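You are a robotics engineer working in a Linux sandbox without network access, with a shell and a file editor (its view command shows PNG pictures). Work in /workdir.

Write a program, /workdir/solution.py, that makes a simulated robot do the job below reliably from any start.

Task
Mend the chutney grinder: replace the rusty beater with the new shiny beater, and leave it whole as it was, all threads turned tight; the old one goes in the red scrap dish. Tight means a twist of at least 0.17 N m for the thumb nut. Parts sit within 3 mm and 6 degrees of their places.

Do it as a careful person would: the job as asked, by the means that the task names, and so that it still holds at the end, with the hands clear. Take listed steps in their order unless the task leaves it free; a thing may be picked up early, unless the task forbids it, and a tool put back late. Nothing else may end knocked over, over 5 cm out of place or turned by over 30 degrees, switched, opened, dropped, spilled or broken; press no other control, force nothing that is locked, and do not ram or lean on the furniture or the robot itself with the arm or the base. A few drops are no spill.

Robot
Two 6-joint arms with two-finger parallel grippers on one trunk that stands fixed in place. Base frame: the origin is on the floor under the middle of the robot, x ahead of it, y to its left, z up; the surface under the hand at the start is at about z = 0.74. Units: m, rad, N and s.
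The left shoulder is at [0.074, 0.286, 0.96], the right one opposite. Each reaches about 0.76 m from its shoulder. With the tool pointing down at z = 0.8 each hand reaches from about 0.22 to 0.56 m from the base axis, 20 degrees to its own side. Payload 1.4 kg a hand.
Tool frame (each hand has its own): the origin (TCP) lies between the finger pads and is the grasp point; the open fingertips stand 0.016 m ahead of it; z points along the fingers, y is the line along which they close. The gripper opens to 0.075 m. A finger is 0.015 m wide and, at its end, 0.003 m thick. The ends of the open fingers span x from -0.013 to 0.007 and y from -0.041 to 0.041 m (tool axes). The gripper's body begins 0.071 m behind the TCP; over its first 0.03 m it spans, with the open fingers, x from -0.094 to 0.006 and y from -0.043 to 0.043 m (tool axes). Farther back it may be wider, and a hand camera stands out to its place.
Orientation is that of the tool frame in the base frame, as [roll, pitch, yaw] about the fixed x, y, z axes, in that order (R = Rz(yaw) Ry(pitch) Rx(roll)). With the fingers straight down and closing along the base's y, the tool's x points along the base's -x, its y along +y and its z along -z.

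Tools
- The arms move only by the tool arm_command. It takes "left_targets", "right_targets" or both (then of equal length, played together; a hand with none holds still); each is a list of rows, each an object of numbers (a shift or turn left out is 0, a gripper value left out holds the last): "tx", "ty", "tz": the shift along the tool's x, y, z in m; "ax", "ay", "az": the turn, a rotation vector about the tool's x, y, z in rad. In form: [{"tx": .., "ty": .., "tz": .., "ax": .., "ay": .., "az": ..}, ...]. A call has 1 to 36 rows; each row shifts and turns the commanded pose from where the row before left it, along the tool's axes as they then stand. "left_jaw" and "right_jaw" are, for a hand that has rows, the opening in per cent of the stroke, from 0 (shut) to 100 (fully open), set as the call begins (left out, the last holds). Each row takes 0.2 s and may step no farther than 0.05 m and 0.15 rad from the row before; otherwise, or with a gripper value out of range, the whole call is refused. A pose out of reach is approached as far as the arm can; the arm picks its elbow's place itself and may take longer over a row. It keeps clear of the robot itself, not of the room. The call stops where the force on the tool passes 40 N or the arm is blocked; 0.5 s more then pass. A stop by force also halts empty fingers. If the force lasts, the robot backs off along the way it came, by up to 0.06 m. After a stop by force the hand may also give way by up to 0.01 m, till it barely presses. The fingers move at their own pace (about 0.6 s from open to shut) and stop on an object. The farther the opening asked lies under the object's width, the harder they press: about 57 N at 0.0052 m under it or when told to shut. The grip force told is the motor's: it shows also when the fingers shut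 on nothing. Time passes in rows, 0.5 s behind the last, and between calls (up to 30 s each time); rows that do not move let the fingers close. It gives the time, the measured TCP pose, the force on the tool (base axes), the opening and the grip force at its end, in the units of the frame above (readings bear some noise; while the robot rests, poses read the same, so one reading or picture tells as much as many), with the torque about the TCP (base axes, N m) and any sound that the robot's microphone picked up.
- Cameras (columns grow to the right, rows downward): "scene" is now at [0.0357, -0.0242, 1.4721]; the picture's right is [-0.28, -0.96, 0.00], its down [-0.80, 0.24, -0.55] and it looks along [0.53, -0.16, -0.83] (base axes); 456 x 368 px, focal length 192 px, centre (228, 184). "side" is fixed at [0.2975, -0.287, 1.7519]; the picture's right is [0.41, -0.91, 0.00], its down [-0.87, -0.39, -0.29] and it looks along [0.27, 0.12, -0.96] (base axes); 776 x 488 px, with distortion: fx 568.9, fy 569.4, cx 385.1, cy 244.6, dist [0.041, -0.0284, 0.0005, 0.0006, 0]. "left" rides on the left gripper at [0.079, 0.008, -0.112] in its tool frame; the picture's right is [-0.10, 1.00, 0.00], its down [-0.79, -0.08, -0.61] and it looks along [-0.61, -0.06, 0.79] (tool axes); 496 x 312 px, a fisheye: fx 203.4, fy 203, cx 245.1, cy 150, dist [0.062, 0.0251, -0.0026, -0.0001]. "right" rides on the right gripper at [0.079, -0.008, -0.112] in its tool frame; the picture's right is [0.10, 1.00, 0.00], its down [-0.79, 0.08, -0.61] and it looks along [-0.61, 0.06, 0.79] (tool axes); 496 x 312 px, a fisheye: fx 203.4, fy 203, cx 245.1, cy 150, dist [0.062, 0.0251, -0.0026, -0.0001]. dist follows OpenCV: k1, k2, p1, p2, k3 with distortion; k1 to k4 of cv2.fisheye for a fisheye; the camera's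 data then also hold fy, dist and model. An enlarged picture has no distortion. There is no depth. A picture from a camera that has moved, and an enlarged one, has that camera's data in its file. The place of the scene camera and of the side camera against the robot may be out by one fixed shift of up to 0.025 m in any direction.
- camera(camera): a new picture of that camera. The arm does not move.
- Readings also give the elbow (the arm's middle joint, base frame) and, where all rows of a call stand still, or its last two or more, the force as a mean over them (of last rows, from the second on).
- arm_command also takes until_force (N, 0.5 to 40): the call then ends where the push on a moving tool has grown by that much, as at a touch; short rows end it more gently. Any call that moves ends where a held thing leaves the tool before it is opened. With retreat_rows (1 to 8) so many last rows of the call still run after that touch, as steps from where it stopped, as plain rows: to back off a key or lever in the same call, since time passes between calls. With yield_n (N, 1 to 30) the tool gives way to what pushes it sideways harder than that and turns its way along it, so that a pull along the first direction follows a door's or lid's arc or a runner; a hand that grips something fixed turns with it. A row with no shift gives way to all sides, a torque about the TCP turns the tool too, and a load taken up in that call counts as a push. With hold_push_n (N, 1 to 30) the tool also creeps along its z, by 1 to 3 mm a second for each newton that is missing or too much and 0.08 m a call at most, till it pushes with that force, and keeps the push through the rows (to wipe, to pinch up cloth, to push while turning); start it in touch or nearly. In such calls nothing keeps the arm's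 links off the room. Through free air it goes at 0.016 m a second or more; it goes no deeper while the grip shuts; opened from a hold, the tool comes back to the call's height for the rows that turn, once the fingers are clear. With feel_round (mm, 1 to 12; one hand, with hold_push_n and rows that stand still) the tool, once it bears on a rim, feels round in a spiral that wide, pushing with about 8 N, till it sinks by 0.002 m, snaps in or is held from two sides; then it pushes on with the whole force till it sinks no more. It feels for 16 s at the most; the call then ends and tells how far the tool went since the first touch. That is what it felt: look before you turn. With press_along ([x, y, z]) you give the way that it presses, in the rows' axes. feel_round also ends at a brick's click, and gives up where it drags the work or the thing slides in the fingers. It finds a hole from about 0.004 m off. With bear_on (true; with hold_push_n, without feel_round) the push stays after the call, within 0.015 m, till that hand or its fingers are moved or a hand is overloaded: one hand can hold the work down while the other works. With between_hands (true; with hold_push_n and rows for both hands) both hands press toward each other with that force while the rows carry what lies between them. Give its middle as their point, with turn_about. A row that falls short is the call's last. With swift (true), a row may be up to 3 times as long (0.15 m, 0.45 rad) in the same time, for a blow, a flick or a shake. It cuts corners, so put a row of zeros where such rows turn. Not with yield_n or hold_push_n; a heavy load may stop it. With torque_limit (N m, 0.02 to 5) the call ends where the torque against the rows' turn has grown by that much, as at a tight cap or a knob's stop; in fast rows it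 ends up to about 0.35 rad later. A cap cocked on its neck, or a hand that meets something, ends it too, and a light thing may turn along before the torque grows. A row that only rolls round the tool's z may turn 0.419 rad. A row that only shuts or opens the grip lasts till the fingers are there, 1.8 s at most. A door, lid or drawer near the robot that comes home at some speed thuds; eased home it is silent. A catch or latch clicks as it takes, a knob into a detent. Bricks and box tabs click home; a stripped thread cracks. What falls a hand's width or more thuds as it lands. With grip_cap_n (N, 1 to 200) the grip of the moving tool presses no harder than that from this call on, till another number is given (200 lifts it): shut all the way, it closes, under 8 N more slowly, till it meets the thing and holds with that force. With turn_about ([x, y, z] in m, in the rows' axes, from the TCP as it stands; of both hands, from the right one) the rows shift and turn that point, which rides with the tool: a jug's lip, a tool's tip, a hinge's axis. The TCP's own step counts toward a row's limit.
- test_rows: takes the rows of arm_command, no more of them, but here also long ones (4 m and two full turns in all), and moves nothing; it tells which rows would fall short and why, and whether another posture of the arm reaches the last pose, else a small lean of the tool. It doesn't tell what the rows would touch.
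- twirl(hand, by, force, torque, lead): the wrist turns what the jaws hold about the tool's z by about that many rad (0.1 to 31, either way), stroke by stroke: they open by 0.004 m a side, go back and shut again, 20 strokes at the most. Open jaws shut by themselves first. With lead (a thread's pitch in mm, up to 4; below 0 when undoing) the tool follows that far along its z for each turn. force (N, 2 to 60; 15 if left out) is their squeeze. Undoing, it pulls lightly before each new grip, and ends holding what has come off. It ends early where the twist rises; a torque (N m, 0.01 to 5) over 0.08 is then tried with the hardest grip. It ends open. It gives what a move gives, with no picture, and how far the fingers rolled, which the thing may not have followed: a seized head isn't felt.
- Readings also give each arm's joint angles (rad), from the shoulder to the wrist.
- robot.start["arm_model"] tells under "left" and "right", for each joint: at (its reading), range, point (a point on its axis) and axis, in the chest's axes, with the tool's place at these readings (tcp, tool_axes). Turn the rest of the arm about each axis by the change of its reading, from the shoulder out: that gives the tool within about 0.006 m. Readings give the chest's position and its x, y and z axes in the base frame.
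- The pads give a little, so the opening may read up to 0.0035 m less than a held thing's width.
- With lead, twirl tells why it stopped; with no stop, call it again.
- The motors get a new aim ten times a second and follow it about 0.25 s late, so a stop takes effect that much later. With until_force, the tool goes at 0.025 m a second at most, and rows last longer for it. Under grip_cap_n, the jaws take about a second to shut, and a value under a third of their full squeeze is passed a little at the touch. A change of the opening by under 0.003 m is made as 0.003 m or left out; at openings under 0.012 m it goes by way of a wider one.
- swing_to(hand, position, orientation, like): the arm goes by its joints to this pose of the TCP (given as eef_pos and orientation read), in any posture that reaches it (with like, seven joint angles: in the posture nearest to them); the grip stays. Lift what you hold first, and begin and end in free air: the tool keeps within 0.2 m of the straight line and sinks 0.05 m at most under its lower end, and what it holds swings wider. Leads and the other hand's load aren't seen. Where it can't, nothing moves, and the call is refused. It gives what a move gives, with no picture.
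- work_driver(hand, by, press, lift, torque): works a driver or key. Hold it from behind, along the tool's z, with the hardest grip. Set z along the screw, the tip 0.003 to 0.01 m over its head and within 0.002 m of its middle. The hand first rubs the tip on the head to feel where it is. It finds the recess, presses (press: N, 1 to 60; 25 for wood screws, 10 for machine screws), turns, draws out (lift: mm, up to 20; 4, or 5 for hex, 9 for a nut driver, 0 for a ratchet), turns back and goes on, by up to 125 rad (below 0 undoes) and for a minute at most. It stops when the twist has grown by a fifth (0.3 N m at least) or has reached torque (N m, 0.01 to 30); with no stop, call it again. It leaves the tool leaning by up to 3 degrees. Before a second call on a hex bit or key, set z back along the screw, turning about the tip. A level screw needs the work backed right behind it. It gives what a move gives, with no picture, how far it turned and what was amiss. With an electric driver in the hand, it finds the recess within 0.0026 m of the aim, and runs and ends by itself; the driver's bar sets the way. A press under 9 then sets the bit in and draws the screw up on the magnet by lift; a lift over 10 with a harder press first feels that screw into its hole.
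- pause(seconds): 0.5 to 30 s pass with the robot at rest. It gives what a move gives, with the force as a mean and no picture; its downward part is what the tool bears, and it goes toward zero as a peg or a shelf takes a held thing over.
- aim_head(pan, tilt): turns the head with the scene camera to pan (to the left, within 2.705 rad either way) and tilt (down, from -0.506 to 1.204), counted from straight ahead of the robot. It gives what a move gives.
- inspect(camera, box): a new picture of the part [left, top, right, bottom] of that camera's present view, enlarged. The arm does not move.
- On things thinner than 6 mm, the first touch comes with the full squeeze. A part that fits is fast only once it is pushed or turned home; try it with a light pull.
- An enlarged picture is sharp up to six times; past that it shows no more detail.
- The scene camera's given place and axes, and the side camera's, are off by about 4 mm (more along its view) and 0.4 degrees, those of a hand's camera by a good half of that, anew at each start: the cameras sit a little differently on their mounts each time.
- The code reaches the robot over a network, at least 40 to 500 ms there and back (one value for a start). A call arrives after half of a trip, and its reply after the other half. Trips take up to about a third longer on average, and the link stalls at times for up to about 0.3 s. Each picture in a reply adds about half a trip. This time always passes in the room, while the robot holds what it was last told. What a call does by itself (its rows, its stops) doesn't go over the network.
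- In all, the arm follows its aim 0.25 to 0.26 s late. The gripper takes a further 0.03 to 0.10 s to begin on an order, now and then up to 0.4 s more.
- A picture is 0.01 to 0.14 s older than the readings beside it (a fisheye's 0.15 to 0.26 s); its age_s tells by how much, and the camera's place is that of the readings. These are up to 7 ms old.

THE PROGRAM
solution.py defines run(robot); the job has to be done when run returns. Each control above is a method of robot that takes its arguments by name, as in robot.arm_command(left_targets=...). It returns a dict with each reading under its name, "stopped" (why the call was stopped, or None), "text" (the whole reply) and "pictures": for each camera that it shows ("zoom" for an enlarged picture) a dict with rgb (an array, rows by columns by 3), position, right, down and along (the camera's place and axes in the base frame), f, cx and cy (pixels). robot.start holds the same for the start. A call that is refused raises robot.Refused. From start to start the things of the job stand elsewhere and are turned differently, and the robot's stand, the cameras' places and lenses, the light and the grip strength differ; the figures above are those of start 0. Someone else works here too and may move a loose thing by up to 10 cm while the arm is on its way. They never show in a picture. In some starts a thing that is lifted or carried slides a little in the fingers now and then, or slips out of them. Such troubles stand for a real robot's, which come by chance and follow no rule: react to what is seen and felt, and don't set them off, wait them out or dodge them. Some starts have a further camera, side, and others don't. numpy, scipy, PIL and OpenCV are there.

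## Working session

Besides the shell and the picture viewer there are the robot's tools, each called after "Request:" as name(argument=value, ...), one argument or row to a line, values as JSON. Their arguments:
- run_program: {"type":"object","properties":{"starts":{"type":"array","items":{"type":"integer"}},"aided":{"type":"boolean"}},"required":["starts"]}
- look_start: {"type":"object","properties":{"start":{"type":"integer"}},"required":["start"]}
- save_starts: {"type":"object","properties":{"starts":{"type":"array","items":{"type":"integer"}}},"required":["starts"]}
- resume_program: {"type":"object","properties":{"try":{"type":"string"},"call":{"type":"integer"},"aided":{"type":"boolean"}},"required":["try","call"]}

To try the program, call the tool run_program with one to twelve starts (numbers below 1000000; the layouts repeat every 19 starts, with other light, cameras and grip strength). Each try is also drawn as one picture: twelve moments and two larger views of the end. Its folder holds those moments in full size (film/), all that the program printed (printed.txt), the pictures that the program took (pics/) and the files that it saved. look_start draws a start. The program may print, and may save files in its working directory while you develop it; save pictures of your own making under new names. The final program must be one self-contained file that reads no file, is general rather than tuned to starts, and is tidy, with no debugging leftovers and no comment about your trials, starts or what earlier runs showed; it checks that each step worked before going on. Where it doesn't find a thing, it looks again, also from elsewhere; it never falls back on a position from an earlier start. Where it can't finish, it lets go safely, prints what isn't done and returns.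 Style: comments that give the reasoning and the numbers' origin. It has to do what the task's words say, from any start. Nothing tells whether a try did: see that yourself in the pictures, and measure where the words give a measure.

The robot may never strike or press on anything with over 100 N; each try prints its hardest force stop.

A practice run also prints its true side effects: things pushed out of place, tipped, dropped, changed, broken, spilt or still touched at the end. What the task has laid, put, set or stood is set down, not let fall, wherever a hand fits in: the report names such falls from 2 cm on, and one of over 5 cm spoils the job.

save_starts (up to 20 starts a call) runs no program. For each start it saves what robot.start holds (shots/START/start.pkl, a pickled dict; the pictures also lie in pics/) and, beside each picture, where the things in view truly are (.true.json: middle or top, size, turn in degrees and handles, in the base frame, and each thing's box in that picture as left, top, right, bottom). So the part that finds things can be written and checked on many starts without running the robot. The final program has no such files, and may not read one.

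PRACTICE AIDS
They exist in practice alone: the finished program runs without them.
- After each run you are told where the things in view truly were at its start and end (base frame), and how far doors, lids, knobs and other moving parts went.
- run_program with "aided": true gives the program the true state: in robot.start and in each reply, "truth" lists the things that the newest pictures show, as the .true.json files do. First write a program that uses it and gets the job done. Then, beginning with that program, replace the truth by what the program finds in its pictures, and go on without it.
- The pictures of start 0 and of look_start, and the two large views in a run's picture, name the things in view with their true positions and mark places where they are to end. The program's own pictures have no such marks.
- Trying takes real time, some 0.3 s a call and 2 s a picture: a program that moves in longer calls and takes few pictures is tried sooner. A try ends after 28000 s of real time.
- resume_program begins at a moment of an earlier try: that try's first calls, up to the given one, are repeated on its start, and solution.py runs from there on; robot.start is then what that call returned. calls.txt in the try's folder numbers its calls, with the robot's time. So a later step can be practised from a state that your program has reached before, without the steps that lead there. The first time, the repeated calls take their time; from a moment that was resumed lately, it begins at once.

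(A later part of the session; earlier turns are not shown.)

```bash
cd /workdir && cat src/p3_arm.py src/p4_sight.py
```

```text
# ---------------------------------------------------------------- moving an arm

STILL = {"tx": 0.0}


def read_pose(reply, hand):
    return (np.array(reply[hand + "_eef_pos"], float),
            Rotation.from_euler("xyz", reply[hand + "_orientation"]).as_matrix())


def between(a, b, share):
    return a[0] + share * (b[0] - a[0]), a[1] @ turn(share * turn_of(a[1].T @ b[1]))


def pieces(a, b, step, angle):
    return int(max(1, np.ceil(np.linalg.norm(b[0] - a[0]) / step),
                   np.ceil(np.linalg.norm(turn_of(a[1].T @ b[1])) / angle)))


def rows_between(a, b):
    """Rows for arm_command from pose a to pose b, inside its limits of 0.05 m and 0.15 rad a row."""
    n = pieces(a, b, 0.048, 0.145)
    rows = []
    for i in range(n):
        (p0, R0), (p1, R1) = between(a, b, i / n), between(a, b, (i + 1) / n)
        values = np.r_[R0.T @ (p1 - p0), turn_of(R0.T @ R1)]
        rows.append(dict(zip(("tx", "ty", "tz", "ax", "ay", "az"), map(float, values))))
    return rows


class Arm:
    """One arm, driven in true coordinates. p and R are its aim; pose() tells where it has got to."""

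    def __init__(self, robot, hand):
        self.robot, self.hand, self.side = robot, hand, SIDE[hand]
        self.reply, self.steady = robot.start, True
        self.lens = View(robot.start["pictures"][hand])
        self.errors = ArmErrors(hand, read_pose(robot.start, hand), self.lens)
        self.aim_here()

    # ------------------------------------------------------------ readings

    def pose(self):
        raw = read_pose(self.reply, self.hand)
        q = inverse(self.hand, *raw)
        if q is None:       # only noise can put a reading beyond the stretched arm
            q = self.joint_angles()
        return self.errors.tool(q)

    def joint_angles(self):
        """As read; the third of the seven is not a joint of this arm."""
        return np.array(self.reply[self.hand + "_joint angles"])[[0, 1, 3, 4, 5, 6]]

    def aim_here(self):
        """After a stop the hand's aim is where it stands; the robot is told so before the next move."""
        self.p, self.R = self.pose()
        self.unsure = True

    @property
    def width(self):
        return self.reply[self.hand + "_width"]

    @property
    def force(self):
        return np.array(self.reply.get(self.hand + "_mean force", self.reply[self.hand + "_ft_force"]))

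    @property
    def torque(self):
        return np.array(self.reply[self.hand + "_torque"])

    def margin(self, p, R):
        """How far the nearest joint stays from its stop at this pose (rad); negative if out of reach."""
        q = self.errors.joints_for(np.asarray(p, float), R)
        if q is None:
            return -1.0
        # The stops hold for the readings and for the true angles alike. The elbow is straight at
        # 0.24 rad; under 0.5 rad the arm wanders by centimetres and friction reads as a large force.
        both = np.array([q, q + self.errors.x[:6]])
        return float(min((both - JOINT_LOW).min(), (JOINT_HIGH - both).min(), both[:, 2].min() - 0.5))

    @property
    def heard(self):
        return " ".join(line for line in self.reply["text"].splitlines() if line.startswith("heard"))

    def azimuth(self, p):
        base = shoulder(self.hand)
        return np.arctan2(p[1] - base[1], p[0] - base[0])

    # ------------------------------------------------------------ motion

    def _send(self, rows, jaw=None, **options):
        if jaw is not None:
            options[self.hand + "_jaw"] = float(np.clip(jaw / 0.075 * 100, 0, 100))
        self.steady = rows[-1] is STILL
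        for first in range(0, len(rows), 36):
            self.reply = self.robot.arm_command(**{self.hand + "_targets": rows[first:first + 36]}, **options)
            log_call(self, rows[first:first + 36], options)  # DEV
            if self.reply["stopped"] or "out of reach" in self.reply["text"]:
                self.aim_here()
                return False
        return True

    def _rows_through(self, joint_path):
        rows = []
        for q in joint_path:
            p, R = forward(self.hand, q)
            command = (p + self.trim, R)
            rows += rows_between(self.command, command)
            self.command = command
        return rows

    def _joints(self, p, R):
        q = self.errors.joints_for(p, R)
        if q is None or min((q - JOINT_LOW).min(), (JOINT_HIGH - q).min()) < -0.01:
            raise Failed(f"the {self.hand} hand can't reach {np.round(p, 3)}")
        return np.clip(q, JOINT_LOW + 0.002, JOINT_HIGH - 0.002)

    def line(self, start, goal, step=0.025, angle=0.12):
        """Poses along the straight way; the last joint's roll is spread evenly and never passes its stop."""
        joints = [self.errors.joints_for(*pose) for pose in (start, goal)]
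        rolls = np.array([(self.joint_angles() if q is None else q)[5] * self.side for q in joints])
        bare = [(p, R @ rot_z(roll)) for (p, R), roll in zip((start, goal), rolls)]
        n = max(pieces(start, goal, step, angle), int(abs(rolls[1] - rolls[0]) / 0.14))
        poses = [between(*bare, share) + (share,) for share in np.arange(1, n + 1) / n]
        return [(p, R @ rot_z(-np.interp(share, (0, 1), rolls))) for p, R, share in poses]

    def follow(self, poses, wait=0, rest=0, **options):
        """Moves the aim through the poses, between still rows; False if the call was stopped on the way."""
        if self.unsure:
            self.reset()
        if flat_distance(self.p, poses[-1][0]) > 0.01:
            self.trim = np.zeros(3)
        path = [self._joints(*pose) for pose in poses]
        self.p, self.R = poses[-1]
        return self._send([STILL] * wait + self._rows_through(path) + [STILL] * rest, **options)

    def move(self, p=None, R=None, step=0.025, angle=0.12, **options):
        goal = (self.p if p is None else np.array(p, float), self.R if R is None else R)
        return self.follow(self.line((self.p, self.R), goal, step, angle), **options)

    def swing(self, p, R, rest=0, **options):
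        """Move by the joints, for free air: unlike a straight line, it can't run into a joint's stop."""
        if self.unsure:
            self.reset()
        p = np.array(p, float)
        a, b = inverse(self.hand, *self.command), self._joints(p, R)
        if a is None:
            a = self.joint_angles()
        n = max(pieces((self.p, self.R), (p, R), 0.03, 0.13), int(np.abs(b - a).max() / 0.13) + 1)
        self.p, self.R, self.trim = p, R, np.zeros(3)
        return self._send(self._rows_through([a + (b - a) * (i + 1) / n for i in range(n)]) + [STILL] * rest,
                          **options)

    def reset(self):
        """Gives the robot the aim afresh, as a pose: rows only add to an aim that it keeps to itself."""
        q = self.errors.joints_for(self.p, self.R)
        self.command = forward(self.hand, np.clip(self.joint_angles() if q is None else q, JOINT_LOW, JOINT_HIGH))
        self.trim, self.unsure = np.zeros(3), False
        try:
            self.reply = self.robot.swing_to(
                hand=self.hand, position=self.command[0].tolist(), like=self.reply[self.hand + "_joint angles"],
                orientation=Rotation.from_matrix(self.command[1]).as_euler("xyz").tolist())
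        except self.robot.Refused as refusal:
            dbg("   refused", refusal)  # DEV
            self.command = read_pose(self.reply, self.hand)
        log_call(self, [1], {"swing": 1})  # DEV

    def settle(self, within=0.0006, tries=4, upright=True):
        """Friction leaves the hand up to 3 mm off its aim; in free air, nudges it the rest of the way."""
        for _ in range(tries):
            miss = (self.p - self.pose()[0]) * [1, 1, upright]
            if np.linalg.norm(miss) < within:
                return
            self.trim = np.clip(self.trim + 0.75 * miss, -0.005, 0.005)
            if not self.move(rest=1):
                return

    def grip(self, opening, **options):
        self._send([STILL] * 3, jaw=opening, **options)
        return self.width

    # ------------------------------------------------------------ looking

    def covers(self):
        """The solids, in the tool's axes, that hide part of the camera's view."""
        return gripper_solids(self.width)

    def lens_at(self, p, R):
        """The camera as it would stand at this tool pose."""
        place, axes = self.errors.camera_in_tool()
        self.lens.p, self.lens.R, self.lens.tool, self.lens.covers = p + R @ place, R @ axes, (p, R), self.covers()
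        return self.lens

    def look(self, at=None, radius=0.0):
        """A picture from the hand's camera: the whole view, or enlarged round a point."""
        if not self.steady:     # the picture is 0.2 s older than its pose, and the arm trails by 0.25 s
            self._send([STILL])
        if at is None:
            reply = self.robot.camera(camera=self.hand)
        else:
            lens = self.lens_at(*self.pose())
            # A box under 84 px would be enlarged more than the six times that are sharp.
            half = np.clip(radius * lens.f[0] / np.linalg.norm(at - lens.p), 42, 150)
            middle = np.clip(lens.project(at), half, lens.size - half)
            box = [int(v) for v in np.r_[middle - half, middle + half]]
            reply = self.robot.inspect(camera=self.hand, box=box)
        view = self.errors.place(View(reply["pictures"][self.hand if at is None else "zoom"]))
        view.covers = self.covers()
        log_view(self, view, reply.get("truth"))  # DEV
        return view

    # Poses for fitting the arm's errors: distance and bearing (toward the robot's middle) from the
    # arm's base, height, and the hand's yaw (from that bearing), lean and sideways tilt. Between them
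    # they turn every joint well; all keep 0.06 m over the jar's lid and look at the table.
    SURVEY = [(0.24, 0.05, 0.99, 0.0, 0.0, 0.0), (0.40, 0.05, 0.97, -0.5, 0.35, 0.0),
              (0.44, 0.15, 0.96, 0.5, 0.3, -0.3), (0.38, 0.10, 0.96, 1.4, 0.0, -0.2),
              (0.22, 0.30, 0.96, 0.9, -0.2, 0.0), (0.25, 0.70, 0.97, 0.1, 0.0, 0.35),
              (0.38, 0.75, 0.96, 0.4, 0.15, 0.0), (0.42, 0.60, 0.96, -0.5, 0.3, 0.3),
              (0.38, 0.65, 0.96, -1.5, 0.0, 0.2), (0.24, 0.75, 0.96, -1.1, -0.25, 0.0),
              (0.30, 0.40, 1.02, -0.4, 0.3, -0.35), (0.33, 0.35, 0.96, 0.0, 0.0, 0.0)]

    def survey(self):
        """Pictures of the table from all the survey poses."""
        views = []
        for distance, bearing, z, yaw, lean, tilt in self.SURVEY:
            bearing *= -self.side
            p = at_height(shoulder(self.hand) + distance * heading(bearing), z)
            R = down(bearing - self.side * yaw, lean) @ rot_x(self.side * tilt)
            if self.margin(p, R) > 0 and self.swing(p, R, rest=2):
                views.append(self.look())
        return views


# ---------------------------------------------------------------- finding things by their edges

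def blocked(eye, points, solid):
    """Whether a convex solid (rows of normal and offset, normal . x <= offset) hides each point."""
    start = solid[:, 3] - solid[:, :3] @ eye
    closing = (points - eye) @ solid[:, :3].T
    share = start / np.where(np.abs(closing) < 1e-12, 1e-12, closing)
    enters = np.where(closing < 0, share, 0).max(-1)
    leaves = np.where(closing >= 0, share, 1).min(-1)
    return enters < leaves


def gripper_solids(opening):
    """The gripper's body and fingers in the tool's axes, about 1 mm larger than they are.

    A finger is a wedge, straight on the camera's side and flaring at 45 degrees on the far side;
    it thickens slowly at first, then fast.
    """
    gap = opening / 2
    solids = [[[0, 0, 1, -0.065], [1, 0, 0, 0.01], [-1, 0, 0, 0.07], [0, 1, 0, 0.048], [0, -1, 0, 0.048]]]
    for s in (1, -1):
        wedge = [[0, 0, 1, 0.0165], [1, 0, 0, 0.0065], [-1, 0, 1, 0.021], [0, -s, 0, 0.0003 - gap]]
        solids += [wedge + [[0, s, 0.2, gap + 0.0072]], wedge + [[0, s, 0.52, gap + 0.004], [0, s, 0, gap + 0.027]]]
    return [np.array(solid) for solid in solids]


def edge_field(image, blur):
    """Edges as complex numbers of twice their normal's angle, about 1 on a clean edge of any contrast."""
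    image = cv2.GaussianBlur(np.log(image + 25.0, dtype=np.float32), (0, 0), blur)
    slope = (cv2.Sobel(image, -1, 1, 0, scale=0.125) + 1j * cv2.Sobel(image, -1, 0, 1, scale=0.125)) * blur
    energy = (np.abs(slope) ** 2).sum(-1)
    # Dividing by the energy round about keeps each edge's peak and plays down busy reflections;
    # 0.015 is about the slope that the cameras' grain makes.
    return (slope ** 2).sum(-1) / (0.5 * energy + cv2.GaussianBlur(energy, (0, 0), 2.5 * blur) + 0.015 ** 2)


class Sheet:
    """A level piece of the room, as pictures look when they are laid flat on it (rows y, columns x)."""

    def __init__(self, low, high, step):
        self.step = step
        self.x, self.y = (np.arange(a, b + step / 2, step) for a, b in zip(low[:2], high[:2]))

    def points(self, z):
        return np.stack(np.broadcast_arrays(self.x[None, :], self.y[:, None], z), -1)

    def lay(self, view, z):
        """The picture on the level z, and where it shows that level."""
        points = self.points(z)
        pixels = view.project(points)
        shown = view.shows(points, pixels)
        distance = np.linalg.norm(points[shown] - view.p, axis=-1).mean() if shown.any() else 1.0
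        blur = max(0.35 * self.step * view.f[0] / distance, 0.4)
        return view.sample(cv2.GaussianBlur(view.rgb.astype(np.float32), (0, 0), blur), pixels), shown

    def edges(self, views, z):
        """The views' mean edge field on the level z; near views count most."""
        total, weights = 0, 0
        for view in views:
            image, shown = self.lay(view, z)
            sharpness = (view.f[0] * self.step / np.linalg.norm(self.points(z) - view.p, axis=-1)) ** 2
            weight = ndimage.binary_erosion(shown, iterations=2) * np.minimum(sharpness, 2)
            total, weights = total + weight * edge_field(image, 1.0), weights + weight
        return (total / (weights + 0.15 * np.max(weights) + 1e-6)).astype(np.complex64)


class Shape:
    """A thing's edges in its own axes (z up from its foot), and the solids that hide them."""

    def __init__(self, spacing, yaws=1, period=2 * np.pi):
        self.spacing = spacing                          # between edge points
        self.yaws = np.arange(yaws) * period / yaws     # the turns that a search tries
        self.points, self.tangents, self.on_top = np.zeros((0, 3)), np.zeros((0, 3)), np.zeros(0, bool)
        self.walls, self.solids = [], []

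    def path(self, corners, on_top=True):
        """An edge through these corners; on_top marks those seen from every side."""
        corners = np.array(corners, float)
        length = np.r_[0, np.cumsum(np.linalg.norm(np.diff(corners, axis=0), axis=1))]
        count = max(int(length[-1] / self.spacing), 2)
        at = (np.arange(count) + 0.5) * length[-1] / count
        points, ahead = (np.stack([np.interp(s, length, c) for c in corners.T], 1) for s in (at, at + 1e-6))
        self.points = np.r_[self.points, points]
        self.tangents = np.r_[self.tangents, (ahead - points) / 1e-6]
        self.on_top = np.r_[self.on_top, np.full(count, on_top)]
        return self

    def ring(self, radius, z, on_top=True):
        return self.path([radius * heading(a) + z * UP for a in np.linspace(0, 2 * np.pi, 121)], on_top)

    def cylinder(self, radius, low, high):
        """An upright wall: it has two outlines, and hides what is behind it."""
        self.walls.append((radius, low, high))
        sides = [[*heading(a), 0.96 * radius] for a in np.arange(16) * np.pi / 8]
        self.solids.append(np.array(sides + [[0, 0, 1, high - 0.0003], [0, 0, -1, -low - 0.0003]]))
        return self

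    def block(self, low, high):
        self.solids.append(np.c_[np.r_[np.eye(3), -np.eye(3)], np.r_[high, np.negative(low)] - 0.0003])
        return self

    def seen_from(self, eye):
        points, tangents = [self.points], [self.tangents]
        for radius, low, high in self.walls:
            if np.hypot(*eye[:2]) > 1.5 * radius:
                heights = np.arange(low + self.spacing / 2, high, self.spacing)[:, None] * UP
                for s in (1, -1):
                    side = np.arctan2(eye[1], eye[0]) + s * np.arccos(radius / np.hypot(*eye[:2]))
                    points.append(radius * heading(side) + heights)
                    tangents.append(UP + 0 * heights)
        points, tangents = np.concatenate(points), np.concatenate(tangents)
        seen = np.ones(len(points), bool)
        for solid in self.solids:
            seen &= ~blocked(eye, points, solid)
        return points[seen], tangents[seen]


class Sighting:
    """Where a thing is (its foot p and its axes R), with the edge strength found at each point in view."""

    def __init__(self, p, R, strengths=()):
        self.p, self.R = np.array(p, float), R
        self.fit = np.sum(strengths) / (len(strengths) + 10)        # 0 to about 1
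        # Rivals are ranked by what they explain beyond chance (0.3 a point, in a busy patch);
        # by the mean, a pose would gain from turning its faint edges out of sight.
        self.evidence = np.sum(strengths) - 0.3 * len(strengths)

    @property
    def yaw(self):
        return np.arctan2(self.R[1, 0] - self.R[0, 1], self.R[0, 0] + self.R[1, 1])

    @property
    def tilt(self):
        return np.arccos(np.clip(self.R[2, 2], -1, 1))


def edge_profiles(shape, view, p, R, nudge, reach):
    """Across each visible edge point: offsets, the edge strength there, and how the offset grows
    with the pose and with a nudge of the picture (in rad). Offsets count in widths of the blur."""
    points, tangents = shape.seen_from((view.p - p) @ R)
    arms, tangents = points @ R.T, tangents @ R.T
    pixels = view.project(p + arms)
    shown = view.shows(p + arms, pixels)
    arms, tangents, pixels = arms[shown], tangents[shown], pixels[shown]
    by_shift = np.stack([view.project(p + arms + 1e-5 * axis) - pixels for axis in np.eye(3)], -1) / 1e-5
    normal = np.einsum("nij,nj->ni", by_shift, tangents) @ [[0, 1], [-1, 0]]
    normal /= np.linalg.norm(normal, axis=1, keepdims=True) + 1e-9
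    slope = np.einsum("ni,nij->nj", normal, by_shift)
    scale = view.f[0] / np.linalg.norm(p - view.p)
    blur = float(np.clip(np.round(0.3 * shape.spacing * scale) * 0.4, 0.8, 2.0))
    if blur not in view.fields:
        field = edge_field(view.rgb, blur)
        view.fields[blur] = np.stack([field.real, field.imag], -1).astype(np.float32)
    offsets = np.linspace(-1, 1, 41) * (reach * scale + 3 * blur)
    across = (pixels + nudge * view.f)[:, None] + offsets[:, None] * normal[:, None]
    strength = np.maximum((view.sample(view.fields[blur], across) @ [1, 1j] * (normal @ [1, -1j])[:, None] ** 2).real, 0)
    return offsets / blur + 0 * strength, strength, np.c_[slope, np.cross(arms, slope)] / blur, normal * view.f / blur


def refine(shape, views, start, spread, reach):
    """Pulls a sighting onto the edges in the views.

    spread tells how far it may be off (x, y, z, then the three turns); reach is how far round each
    edge point the search goes. Each point is drawn to the edges near it, over a narrowing range.
    The gears' play leaves each picture out by about 0.003 rad, so each may shift by itself too.
    """
    spread = np.r_[spread, np.full(2 * len(views), 0.003 if len(views) > 1 else 1e-6)]
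    p, R, x = start.p, start.R, np.zeros(len(spread))
    for share in (1.0, 0.5, 0.2, 0.0):
        parts = [edge_profiles(shape, view, p, R, x[6 + 2 * i:8 + 2 * i], share * reach) for i, view in enumerate(views)]
        offsets, strength, by_pose, by_nudge = zip(*parts)
        offsets, strength = np.concatenate(offsets), np.concatenate(strength)
        slopes = np.c_[np.concatenate(by_pose), block_diag(*by_nudge)]
        if len(slopes) < 15:
            return Sighting(start.p, start.R)
        step = np.zeros(len(x))
        for narrow in (0.5, 0.5, 0.35, 0.35, 0.25, 0.25):
            width = np.maximum(narrow * offsets[:, -1], 1.0)
            pull = strength ** 3 * np.exp(-0.5 * ((offsets - (slopes @ step)[:, None]) / width[:, None]) ** 2)
            target = (pull * offsets).sum(1) / (pull.sum(1) + 1e-9)
            # Neighbouring points err alike, so each counts for less than its own width would say.
            weight = 0.3 * pull.max(1) / (pull.max(1) + 0.1) / width ** 2
            normal = slopes.T @ (weight[:, None] * slopes) + np.diag(spread ** -2.0)
            step = np.linalg.solve(normal, slopes.T @ (weight * target) - x / spread ** 2)
        x += step
        p, R = start.p + x[:3], turn(x[3:6]) @ start.R
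    near = np.abs(offsets - (slopes @ step)[:, None]) < 0.6
    found = Sighting(p, R, (strength * near).max(1))
    found.nudges = x[6:].reshape(-1, 2)  # DEV
    return found


def best_yaw(shape, views, p):
    """The yaw at which an upright thing at p fits best."""
    def evidence(yaw):
        strength = np.concatenate([edge_profiles(shape, view, p, rot_z(yaw), np.zeros(2), 0)[1] for view in views])
        return Sighting(p, rot_z(yaw), strength[:, 12:29].max(1)).evidence
    return max(shape.yaws, key=evidence)


def search(shape, views, sheet, z, count):
    """The places on the sheet where an upright thing with its foot on the level z fits, the best first."""
    yaws, points, tangents = shape.yaws, shape.points[shape.on_top], shape.tangents[shape.on_top]
    levels = np.rint(points[:, 2] / (1.5 * sheet.step))
    half = int(np.hypot(points[:, 0], points[:, 1]).max() / sheet.step) + 1
    scores = np.zeros((len(yaws), len(sheet.y), len(sheet.x)), np.float32)
    for level in np.unique(levels):
        here = levels == level
        edges = sheet.edges(views, z + points[here, 2].mean())
        for score, yaw in zip(scores, yaws):
            cells = np.rint((points[here] @ rot_z(yaw).T)[:, 1::-1] / sheet.step).astype(int) + half
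            pattern = np.zeros((2 * half + 1, 2 * half + 1), np.complex64)
            np.add.at(pattern, tuple(cells.T), -(tangents[here] @ rot_z(yaw).T @ [1, 1j, 0]) ** 2)
            for part in (np.real, np.imag):
                score += cv2.filter2D(np.ascontiguousarray(part(edges)), -1, np.ascontiguousarray(part(pattern)),
                                      borderType=cv2.BORDER_CONSTANT)
    peaks = np.argwhere(scores == ndimage.maximum_filter(scores, (3, 5, 5), mode=("wrap", "nearest", "nearest")))
    peaks = peaks[np.argsort(-scores[tuple(peaks.T)])[:count]]
    return [Sighting([sheet.x[j], sheet.y[i], z], rot_z(yaws[k])) for k, i, j in peaks]
```

```bash
cd /workdir && cat src/p5_shapes.py src/p6_bench.py
```

```text
# ---------------------------------------------------------------- the things' shapes
# All sizes are in metres and were measured from enlarged pictures taken all round each thing.

def oblong(x0, x1, half_width, z):
    """Three sides of a rectangle, open toward x0."""
    return [(x0, half_width, z), (x1, half_width, z), (x1, -half_width, z), (x0, -half_width, z)]


def rounded_square(half_x, half_y, radius, z):
    corners = [np.array([sx * (half_x - radius), sy * (half_y - radius), z]) + radius * heading(i * np.pi / 2 + a)
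               for i, (sx, sy) in enumerate(((1, 1), (-1, 1), (-1, -1), (1, -1))) for a in np.linspace(0, np.pi / 2, 7)]
    return corners + corners[:1]


def add_nut(shape, z):
    return shape.ring(0.010, z + 0.018).ring(0.0118, z + 0.016).ring(0.0118, z + 0.0045, False).cylinder(
        0.0118, z + 0.0045, z + 0.016)


def add_bush(shape, radius, z, height):
    """The collar and the beater's hub: a tube with an 8.7 mm bore and chamfered edges."""
    top = z + height
    shape.ring(radius, top - 0.0008).ring(0.00435, top - 0.0012).ring(0.005, top + 0.0002)
    return shape.cylinder(radius, z, top - 0.0008)


def add_blades(shape):
    """Two flat bars, 68 x 8 x 3 mm; the low one lies along x."""
    for quarter in range(4):
        z, spin = (0.0035, 0.0085)[quarter % 2], rot_z(quarter * np.pi / 2)
        shape.path(oblong(0.009, 0.0338, 0.0038, z + 0.0008) @ spin.T)
        shape.path(oblong(0.009, 0.0338, 0.0038, z - 0.0010) @ spin.T, False)
    return shape.block((-0.034, -0.0039, 0.002), (0.034, 0.0039, 0.0044)).block((-0.0039, -0.034, 0.007), (0.0039, 0.034, 0.0094))


def add_stud(shape, bare_from, tip):
    return shape.ring(0.003, tip).ring(0.004, tip - 0.0013).cylinder(0.004, bare_from, tip - 0.0013)


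def add_lid(shape, z):
    """The clear lid shows by its rim, the inside of its dark gasket, the tab (along x) and the fin."""
    shape.ring(0.0622, z + 0.0084).ring(0.0506, z + 0.0056)
    shape.path(oblong(0.062, 0.096, 0.015, z + 0.009))
    for y in (0.007, -0.007):
        shape.path([(-0.018, y, z + 0.034), (0.018, y, z + 0.034)], False)
    return shape


def add_closed_jar(shape, z):
    """The lid on the jar's rim, the loop of the handle (along x), the foot and the body."""
    add_lid(shape, z + LID_SEAT).ring(0.0575, z + 0.109)
    for y in (0.0105, -0.0105):
        shape.path([(0.062, y, z + 0.1065), (0.108, y, z + 0.1065), (0.114, y, z + 0.101)])
        shape.path([(0.114, y, z + 0.101), (0.102, y, z + 0.052), (0.094, y, z + 0.043), (0.068, y, z + 0.04)], False)
    return shape.ring(0.0695, z + 0.004, False).cylinder(0.0695, z + 0.002, z + 0.008).cylinder(0.055, z + 0.06, z + 0.104)


LID_SEAT, STUD_FOOT = 0.104, 0.048      # heights in the jar: the lid's foot, the flange under the beater
STUD_HEIGHT, BEATER_HEIGHT, COLLAR_HEIGHT, NUT_HEIGHT = 0.0385, 0.018, 0.010, 0.018
FLOOR = 0.004                           # of the tray and of the dish, over the table

NUT = add_nut(Shape(0.001), 0)
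COLLAR = add_bush(Shape(0.001), 0.010, 0, COLLAR_HEIGHT).ring(0.010, 0.0002, False)
COLLAR_ON_STUD = add_stud(add_bush(Shape(0.001), 0.010, 0, COLLAR_HEIGHT), COLLAR_HEIGHT, STUD_HEIGHT - BEATER_HEIGHT)
BEATER = add_blades(add_bush(Shape(0.0013, 36, np.pi), 0.009, 0, BEATER_HEIGHT))
BEATER_ON_STUD = add_stud(add_blades(add_bush(Shape(0.0013, 36, np.pi), 0.009, 0, BEATER_HEIGHT)), BEATER_HEIGHT, STUD_HEIGHT)
STUD = add_stud(Shape(0.0008), 0, STUD_HEIGHT).ring(0.010, 0).cylinder(0.010, -0.005, 0)
LID = add_lid(Shape(0.003, 90), 0).ring(0.0546, 0.0044)
LID_ON_JAR = add_closed_jar(Shape(0.003, 90), -LID_SEAT)
CLOSED_JAR = add_closed_jar(Shape(0.003, 90), 0)
TRAY = Shape(0.006, 45, np.pi).path(rounded_square(0.125, 0.1175, 0.02, 0.011))
DISH = Shape(0.003, 18, np.pi / 2).path(rounded_square(0.0525, 0.0525, 0.013, 0.022))


# ---------------------------------------------------------------- the bench

def circle(radius, count):
    return np.array([radius * heading(a) for a in np.arange(count) * 2 * np.pi / count])


def posts_at(points, radius, height):
    return [(x, y, radius, height) for x, y, _ in points]


class Thing:
    """A thing's edges, its bulk as upright posts (x, y, radius, height), and where it was last known."""

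    def __init__(self, name, shape, posts):
        self.name, self.at, self.lost, self.in_jar = name, None, False, False
        self.reshape(shape, posts)

    def reshape(self, shape, posts):
        self.shape, self.posts = shape, np.array(posts, float)
        self.radius = (np.hypot(self.posts[:, 0], self.posts[:, 1]) + self.posts[:, 2]).max()
        self.height = self.posts[:, 3].max()

    @property
    def middle(self):
        return self.at.p + self.at.R[:, 2] * self.height / 2

    def placed_posts(self):
        if self.lost:       # it may be anywhere round there
            return np.array([[*self.at.p[:2], self.radius + 0.1, self.at.p[2] + self.height]])
        feet = self.at.p + self.posts[:, :2] @ rot_z(self.at.yaw)[:, :2].T
        return np.c_[feet[:, :2], self.posts[:, 2], feet[:, 2] + self.posts[:, 3]]


class Part(Thing):
    """A thing that gets picked up. The jaws read `width` on it, with the fingertips `grip` over its foot.

    Deep in the jar the hand must `lean`, or its fingers' flare meets the rim.
    """

    def __init__(self, name, shape, posts, width, grip, lean=0.0, on_stud=None):
        super().__init__(name, shape, posts)
        self.width, self.grip, self.lean = width, grip, lean
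        self.loose_shape, self.stud_shape = shape, on_stud or shape
        self.outline = np.r_[shape.points[::4], circle(posts[0][2], 12)]

    def put(self, p, R, in_jar=False):
        self.at, self.in_jar = Sighting(p, R), in_jar
        self.shape = self.stud_shape if in_jar else self.loose_shape

    def holds(self, azimuth):
        """Ways to take hold: a cost, the point between the fingertips, the hand's yaw, the width there."""
        return [(0.0, self.at.p + self.grip * UP, azimuth + roll, self.width) for roll in np.arange(-8, 9) * 0.2]


class Lid(Part):
    def holds(self, azimuth):
        return [(0.0, self.at.p + self.grip * UP, self.at.yaw + flip, self.width) for flip in (0, np.pi)]


class Beater(Part):
    def __init__(self, name):
        blades = [(r * x, r * y, 0) for r in (0.014, 0.022, 0.030) for x, y, _ in circle(1, 4)]
        super().__init__(name, BEATER, [(0, 0, 0.009, BEATER_HEIGHT)] + posts_at(blades, 0.005, 0.0095),
                         0.0169, 0.011, 0.38, BEATER_ON_STUD)

    def holds(self, azimuth):
        """Over the low blades the fingers get 3.5 mm more of the hub. A blade is for a hub out of reach."""
        p, yaw = self.at.p, self.at.yaw
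        holds = [(0.0, p + 0.0075 * UP, yaw + side * np.pi / 2, self.width) for side in (1, -1)]
        holds += [(0.25, *hold[1:]) for hold in super().holds(azimuth)]
        for quarter in range(4):
            point = p - 0.026 * heading(yaw + quarter * np.pi / 2) + (0.0015, 0.004)[quarter % 2] * UP
            holds += [(0.6 + 0.2 * abs(off), point, yaw + quarter * np.pi / 2 + off, 0.0075) for off in np.arange(-3, 4) * 0.2]
        return holds


HANDLE_POSTS = [(r, 0, 0.015, 0.115) for r in (0.072, 0.087, 0.102)]
CLOSED_JAR_POSTS = [(0, 0, 0.070, 0.02), (0, 0, 0.063, 0.116), (0, 0, 0.02, 0.144)] + HANDLE_POSTS
OPEN_JAR_POSTS = [(0, 0, 0.070, 0.02)] + posts_at(circle(0.0565, 60), 0.003, 0.111) + HANDLE_POSTS


class Bench:
    """The things of the job, as far as they have been found."""

    def __init__(self):
        self.jar = Thing("jar", CLOSED_JAR, CLOSED_JAR_POSTS)
        self.tray = Thing("tray", TRAY, posts_at(TRAY.points[::2], 0.005, 0.016))
        self.dish = Thing("scrap dish", DISH, posts_at(DISH.points[::2], 0.004, 0.022))
        self.stud = Thing("stud", STUD, [(0, 0, 0.01, STUD_HEIGHT)])
        self.stud.in_jar = True
        self.lid = Lid("lid", LID, [(0, 0, 0.056, 0.012), (0, 0, 0.063, 0.012), (0.081, 0, 0.018, 0.012), (0, 0, 0.02, 0.04)],
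                       0.0133, 0.0235, 0.0, LID_ON_JAR)
        self.nut = Part("thumb nut", NUT, [(0, 0, 0.012, NUT_HEIGHT)], 0.0228, 0.003)
        self.collar = Part("collar", COLLAR, [(0, 0, 0.01, COLLAR_HEIGHT)], 0.0186, 0.0015, 0.3, COLLAR_ON_STUD)
        self.old, self.new = Beater("rusty beater"), Beater("shiny beater")
        self.parts = [self.lid, self.nut, self.collar, self.old, self.new]
        self.holder = None          # the other hand, as a Thing, while it holds the jar's handle
        self.limit = -np.inf        # the hands keep left of this y: the bench ends at the tray's far side

    def centre_jar_on(self, p):
        """The held jar gives way by some millimetres as it is worked on; all that is in it tells by how much."""
        for thing in [self.jar, self.stud] + [part for part in self.parts if part.in_jar]:
            thing.at.p[:2] = p[:2]

    def lies_in(self, vessel, p, margin=0.005):
        """Whether a point is that far inside the rim of the tray or the dish."""
        half = np.abs(vessel.shape.points[:, :2]).max(0) - margin
        return bool(vessel.at) and np.all(np.abs((p - vessel.at.p) @ vessel.at.R)[:2] < half)

    def level(self, p):
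        """The height of what a thing lying at p rests on."""
        return TABLE_Z + FLOOR * (self.lies_in(self.tray, p) or self.lies_in(self.dish, p))

    def lying_besides(self, thing):
        """The other parts that are known to lie loose somewhere."""
        return [part for part in self.parts if part.at and part is not thing and not part.in_jar]

    def posts(self, ignoring=()):
        things = [self.jar, self.tray, self.dish, self.holder] + self.lying_besides(None)
        things += [self.lid] * (self.lid.in_jar and self.jar.shape is None)
        return np.concatenate([np.array([[0, 0, 0, 0.0]])] + [
            thing.placed_posts() for thing in things if thing and thing.at and thing not in ignoring])


def room_between(points, posts):
    """The least distance from points to posts (negative inside one)."""
    aside = np.hypot(points[:, :1] - posts[:, 0], points[:, 1:2] - posts[:, 1]) - posts[:, 2]
    above = points[:, 2:] - posts[:, 3]
    return float(np.where((aside > 0) & (above > 0), np.hypot(aside, above), np.maximum(aside, above)).min())


def finger_points(opening):
    depth = np.linspace(0, 0.07, 11)
    outer = opening / 2 + np.clip(0.52 * depth - 0.0035, 0.003 + 0.2 * depth, 0.027)
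    return np.concatenate([np.c_[x + 0 * depth, s * outer, 0.0145 - depth]
                           for s in (1, -1) for x in (0.006, -0.55 * depth, -0.005 - 1.1 * depth)])


def body_points(opening):
    """The gripper's rail, its motor with the wrist, and the camera on its stalk, in the tool's axes."""
    half = max(0.043, opening / 2 + 0.027)
    rail = [(x, y, z) for x in (-0.094, -0.06, -0.027, 0.006) for y in np.linspace(-half, half, 5) for z in (-0.058, -0.095)]
    motor = [point + (-0.044, 0, z) for point in circle(0.045, 8) for z in (-0.13, -0.17, -0.21)]
    camera = [(0.079 + x, y, -0.112 + z) for x in (-0.04, -0.011, 0.008) for y in (-0.02, 0.02) for z in (-0.01, 0.008)]
    return np.array(rail + motor + camera)


def grasp_pose(point, yaw, lean):
    """The tool pose with the fingertips' lowest corner level with the point and the pads centred over it."""
    R = down(yaw, lean)
    return at_height(point - R @ (0.007 * lean, 0, 0.0145), point[2] - R[2] @ (0.006, 0, 0.0145)), R


def locate(thing, views, around, within, spread, taken=()):
    """Sightings of an upright thing with its foot near a point but not on one that is taken, the best first."""
    shape, step = thing.shape, 0.7 * thing.shape.spacing
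    sheet = Sheet(around - thing.radius - within, around + thing.radius + within, step)
    found = []

    def best_with(starts, reach):
        found.extend(refine(shape, views, start, spread, reach) for start in starts)
        found.sort(key=lambda sighting: -sighting.evidence)
        return found[0]

    guesses = search(shape, views, sheet, around[2], count=40)
    guesses.sort(key=lambda guess: any(flat_distance(guess.p, p) < 0.012 for p in taken))
    best = best_with(guesses[:3], 3 * step)
    # Rings that lie close together can be taken for each other, which puts the thing a little aside,
    # too near or too far. They also outweigh the edges that tell its turn. So all that is tried again.
    for _ in range(3):
        before = best
        if len(shape.yaws) > 1:
            best = best_with([Sighting(best.p, rot_z(best_yaw(shape, views, best.p)))], step)
        ray = best.p + np.median(shape.points[:, 2]) * UP - views[0].p
        level = best.p + ray / ray[2] * (around[2] - best.p[2])
        shifts = [rise * ray / ray[2] for rise in (-1.5 * spread[2], 0, 1.5 * spread[2])]
        shifts += list(circle(3 * step, 6)) if len(views) == 1 else []
        best = best_with([Sighting(level + shift, rot_z(best.yaw)) for shift in shifts], 1.5 * step)
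        if flat_distance(best.p, before.p) < step:
            break
    return found


def measure_hold(shape, view, guess):
    """A held part can slide between the pads: along them, and round the line that they close on."""
    p, R = view.tool
    found = refine(shape, [view], guess, [0.0015] * 3 + [0.03, 0.03, 0.1], 0.003)
    pads, slid = p + R @ (0, 0, 0.012), []
    for x, z, pitch in product((-0.005, 0, 0.005), (0, 0.005), (-0.25, 0, 0.25)):
        tip = turn(pitch * R[:, 1])
        start = Sighting(pads + tip @ (guess.p - pads) + R @ (x, 0, z), tip @ guess.R)
        slid.append(refine(shape, [view], start, [0.003] * 3 + [0.1] * 3, 0.003))
    slid = max(slid, key=lambda sighting: sighting.evidence)
    slid = max([slid, refine(shape, [view], slid, [0.003] * 3 + [0.1] * 3, 0.002)], key=lambda sighting: sighting.evidence)
    return slid if slid.evidence > 1.05 * found.evidence + 2 else found


# ---------------------------------------------------------------- a hand at the bench

class Slipped(Failed):
    """What the hand held has left it."""

    def __init__(self, part):
        super().__init__(f"the {part.name} slipped out of the fingers")
        self.part = part


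Plan = namedtuple("Plan", "cost p R detail")

SURE = 0.45         # true sightings in enlarged pictures fit with 0.6 to 0.9, false ones with 0.3 at most


class Hand(Arm):
    """An arm that knows what stands on the bench and what it holds."""

    def __init__(self, robot, hand, bench):
        super().__init__(robot, hand)
        self.bench, self.held, self.parked = bench, None, np.array([0.27, 0.31 * self.side, 1.0])
        self.hold, self.hold_width = None, 0.0      # the held part's pose in the tool's axes; the jaws' reading

    def _send(self, rows, jaw=None, **options):
        done = super()._send(rows, jaw, **options)
        if self.held and self.width < 0.5 * self.hold_width:
            part, p = self.held, self.held_at().p
            self.held = None
            part.put(at_height(p, self.bench.level(p)), np.eye(3))
            raise Slipped(part)
        return done

    def held_at(self, pose=None):
        p, R = pose or self.pose()
        return Sighting(p + R @ self.hold.p, R @ self.hold.R)

    def pose_for(self, p, R):
        """The tool pose that brings the held part to this pose."""
        R = R @ self.hold.R.T
        return p - R @ self.hold.p, R

    def covers(self):
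        solids = super().covers()
        for solid in self.held.loose_shape.solids if self.held else ():
            normals = solid[:, :3] @ self.hold.R.T
            solids.append(np.c_[normals, solid[:, 3] + normals @ self.hold.p + 0.001])
        return solids

    # ------------------------------------------------------------ finding room

    def clearance(self, poses, opening, ignoring=(), touching=False):
        """The least distance between the hand, with what it holds, and all else, over these poses.

        `touching` allows the fingers and what they hold down onto the bench.
        """
        posts, body = self.bench.posts([self.held, *ignoring]), body_points(opening)
        outline = np.r_[body, finger_points(opening)]
        if self.held:
            outline = np.r_[outline, self.hold.p + self.held.outline @ self.hold.R.T]
        least = np.inf
        for p, R in poses:
            points = p + outline @ R.T
            least = min(least, room_between(points, posts), points[:, 1].min() - self.bench.limit,
                        points[:len(body) if touching else None, 2].min() - TABLE_Z)
        return least

    def best_of(self, plans, opening, ignoring=()):
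        """The plan with most room less its cost, or None. 0.3 rad for each joint and 12 mm all round is ample."""
        best, best_worth = None, -np.inf
        plans = [plan._replace(cost=plan.cost + 0.03 * np.linalg.norm(turn_of(self.R.T @ plan.R))) for plan in plans]
        for plan in sorted(plans, key=lambda plan: plan.cost):
            room = min(self.margin(plan.p, plan.R) / 0.3, 1)
            if room > 0 and room - plan.cost > best_worth:
                room = min(room, (self.clearance([(plan.p, plan.R)], opening, ignoring, True) - 0.001) / 0.012)
                if room > 0 and room - plan.cost > best_worth:
                    best, best_worth = plan, room - plan.cost
            if 1 - plan.cost <= best_worth:
                break
        return best

    def drawn_in(self, p, R, margin):
        """The pose, moved toward the shoulder as far as it takes to leave the joints this margin."""
        for pull in np.arange(0, 0.1, 0.002):
            nearer = p - pull * heading(self.azimuth(p))
            if self.margin(nearer, R) > margin - 1e-6:
                return nearer, R
        return p, R

    def above(self, p, R, rise):
        return self.drawn_in(p + rise * UP, R, min(0.1, self.margin(p, R)))

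    def way_to(self, p, R, opening):
        """Up, across and down, no higher than it takes to pass everything by 2 cm."""
        start, ways = (self.p, self.R), []
        if flat_distance(self.p, p) < 0.01 and np.linalg.norm(turn_of(self.R.T @ R)) < 0.1:
            return self.line(start, (p, R))
        for z in np.arange(min(self.p[2], p[2]), 1.05, 0.015):
            first, last = self.above(*start, max(z - self.p[2], 0)), self.above(p, R, max(z - p[2], 0))
            margin = min(0.1, self.margin(*first), self.margin(*last))
            across = [self.drawn_in(*pose, margin) for pose in self.line(first, last, 0.03, 0.13)]
            if min(self.margin(*pose) for pose in across) > -0.02:
                room = self.clearance([first] + across, opening)
                ways.append((room, self.line(start, first) + [first] + across + [last] + self.line(last, (p, R))))
                if room > 0.02:
                    break
        most = max([room for room, _ in ways], default=0)
        if most < 0.001:
            raise Failed(f"the {self.hand} hand has no clear way to {np.round(p, 2)}")
        return next(way for room, way in ways if room > min(most, 0.02) - 0.002)

    def travel(self, p, R, opening=None):
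        for _ in range(3):
            self.unsure = True
            if self.follow(self.way_to(p, R, max(self.width, opening or 0)), rest=1, jaw=opening):
                return
        raise Failed(f"the {self.hand} arm is blocked on its way to {np.round(p, 2)}")

    def rise(self, height, step=0.02, **options):
        return self.move(*self.above(self.p, self.R, height), step=step, **options)

    def park(self):
        if np.linalg.norm(self.p - self.parked) > 0.02:
            self.travel(self.parked, down(0.0))

    # ------------------------------------------------------------ looking at things

    def sight(self, thing, within=0.015, around=None):
        """Looks whether the thing is about where it is thought to be; if so, notes where exactly."""
        around = thing.at.p if around is None else around
        view = self.look(around + thing.height / 2 * UP, thing.radius + within)
        # A large thing shows its distance well; a small one is better placed by what it lies on.
        spread = [0.004, 0.004, 0.003 if thing.radius > 0.05 else 0.0015, 0.004, 0.004, 0.1]
        # The two beaters look alike, and their hubs like the collar.
        taken = [part.at.p for part in self.bench.lying_besides(thing) if part is not self.held and thing.radius < 0.05]
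        sightings = locate(thing, [view], around, within, spread, taken)
        log_sighting(self, thing, view, sightings)  # DEV
        if sightings[0].fit < SURE:
            return False
        thing.at, thing.lost = sightings[0], False
        if thing.in_jar:
            self.bench.centre_jar_on(thing.at.p)
        return True

    def still_there(self, thing):
        """Whether a large thing's edges, as far as they show from here, are where they were."""
        view = self.look()
        found = refine(thing.shape, [view], thing.at, [0.003] * 3 + [0.004, 0.004, 0.02], 0.005)
        log_sighting(self, thing, view, [found])  # DEV
        return found.fit > SURE and flat_distance(found.p, thing.at.p) < 0.008

    def overlook(self, target, radius, bearing=0.0):
        """Goes where the camera has a near, steep and open view of a patch, from the bearing if it can."""
        patch, place = target + np.r_[circle(radius, 12), circle(radius / 2, 6)], self.errors.camera_in_tool()[0]
        plans = []
        for roll, lean, distance, ray in product((0, 0.6, -0.6, 1.2, -1.2), (0, 0.25, 0.5, 0.75), (0.2, 0.26, 0.33),
                                                 ((-0.15, 0, 1), (-0.4, 0, 1), (-0.4, 0.55, 1), (-0.4, -0.55, 1))):
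            R = down(self.azimuth(target) + roll, lean)
            ray = R @ ray / np.linalg.norm(ray)
            p = target - distance * ray - R @ place
            if p[2] > TABLE_Z + 0.08 and self.margin(p, R) > 0.05:
                lens = self.lens_at(p, R)
                hidden = 1 - lens.shows(patch, lens.project(patch)).mean()
                plans.append(Plan(hidden + distance / ray[2] ** 2 + 0.2 * abs(roll - bearing), p, R, None))
        plan = self.best_of(plans, self.width)
        if plan:
            self.travel(plan.p, plan.R)
        return plan is not None

    def view(self, thing, within=0.03):
        """Like sight(), but first goes where all of the thing shows."""
        return self.overlook(thing.middle, thing.radius + 0.01) and self.sight(thing, within)

    def find(self, thing):
        """Looks where the thing was last known, then searches the bench outward from there."""
        last = thing.at.p
        patches = [last + (x, y, 0) for x, y in product(np.arange(-6, 7) * 0.1, repeat=2)]
        patches = [p for p in patches if 0.25 < p[0] < 0.85 and self.bench.limit < p[1] < 0.25]
        patches.sort(key=lambda p: flat_distance(p, last))
        if thing.in_jar:
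            if any(self.overlook(thing.middle, thing.radius, bearing) and self.sight(thing) for bearing in (0, -0.6, 0.6)):
                return
            raise Failed(f"the {thing.name} is not in its place")
        thing.lost = True
        if self.view(thing):
            return
        for patches, bearing in ((patches[:9], 0.0), (patches[:9], -1.2), (patches[9:], 0.0)):
            for p in patches:
                p = at_height(p, self.bench.level(p) if isinstance(thing, Part) else TABLE_Z)
                if self.overlook(p + thing.height / 2 * UP, thing.radius + 0.05, bearing):
                    if self.sight(thing, 0.06, p) and self.view(thing):
                        return
                    thing.lost = True
        raise Failed(f"the {thing.name} is nowhere to be seen")

    def check_hold(self):
        """Measures how the held part sits in the fingers, for it may have slid. False if it doesn't show."""
        part, guess = self.held, self.held_at()
        view = self.look(guess.p + guess.R[:, 2] * part.height / 2, part.radius + 0.012)
        view.covers = gripper_solids(self.width)
        found = measure_hold(part.loose_shape, view, guess)
        log_sighting(self, part, view, [found], guess)  # DEV
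        if found.fit > SURE:
            p, R = view.tool
            self.hold = Sighting((found.p - p) @ R, R.T @ found.R)
        return found.fit > SURE

    # ------------------------------------------------------------ taking hold and letting go

    def plan_grasp(self, part, leans, yaws=None, dearest=np.inf):
        azimuth = self.azimuth(part.at.p)
        plans = [Plan(cost + 0.3 * abs(lean - leans[0]), *grasp_pose(point, yaw, lean), (point, width))
                 for cost, point, yaw, width in part.holds(azimuth) for lean in leans
                 if cost <= dearest and (yaws is None or abs(wrap(yaw - np.mean(yaws))) <= np.ptp(yaws) / 2)]
        return self.best_of(plans, part.width + 0.016, [part])

    def grasp(self, part, planner):
        """Shuts the fingers on the part, having seen it from just above. False if planner() has no way to."""
        opening = part.width + 0.016
        for _ in range(8):
            plan = planner()
            if plan is None:
                return False
            self.travel(*self.above(plan.p, plan.R, 0.04), opening)
            if not self.sight(part):
                self.find(part)
                continue
            first, plan = plan, planner()
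            if plan is None or flat_distance(plan.p, first.p) > 0.008 or np.linalg.norm(turn_of(plan.R.T @ first.R)) > 0.25:
                continue        # it lies elsewhere than was thought: look again from over the new place
            self.move(*self.above(plan.p, plan.R, 0.015))
            if self.move(plan.p, plan.R, step=0.006, rest=1):
                self.settle(0.0008, tries=3)
                point, width = plan.detail
                if abs(self.grip(0) - width) < 0.002:
                    p, R = self.pose()
                    centred = part.at.p - R[:, 1] * ((point - p) @ R[:, 1])      # the jaws centre what they close on
                    self.held, self.hold_width = part, self.width
                    self.hold = Sighting((centred - p) @ R, R.T @ part.at.R)
                    return True
                self.grip(opening)
            self.rise(0.04)
        raise Failed(f"the fingers get no proper hold of the {part.name}")

    def let_go(self, in_jar=False):
        part, at = self.held, self.held_at()
        self.held = None
        part.put(at.p if in_jar else at_height(at.p, self.bench.level(at.p)), rot_z(at.yaw), in_jar)
        self.grip(self.hold_width + 0.016)

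    def set_down(self, planner, onto):
        """Lowers the held part onto the place that planner() gives in the tray or dish, lets go and draws back."""
        def hover():
            plan = planner()
            if plan is None:
                raise Failed(f"there is no way to set the {self.held.name} down")
            self.travel(*self.above(plan.p, plan.R, 0.025))
            return plan

        for tries in range(4):
            plan, before = hover(), self.held_at()
            self.check_hold()
            if tries == 0 and not self.still_there(onto):
                self.find(onto)
                continue
            after = self.held_at()
            if np.linalg.norm(after.p - before.p) > 0.002 or np.linalg.norm(turn_of(after.R @ before.R.T)) > 0.06:
                plan = hover()
            self.settle(0.0015, tries=2, upright=False)
            self.move(plan.p - 0.001 * UP, plan.R, step=0.006, rest=1)
            if self.pose()[0][2] < plan.p[2] + 0.005:
                self.let_go()
                self.rise(0.04)
                return
            self.rise(0.04)     # something lies under it, so a part has been moved
            for part in self.bench.lying_besides(self.held):
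                self.find(part)
        raise Failed(f"the {self.held.name} doesn't come down on the {onto.name}")
```

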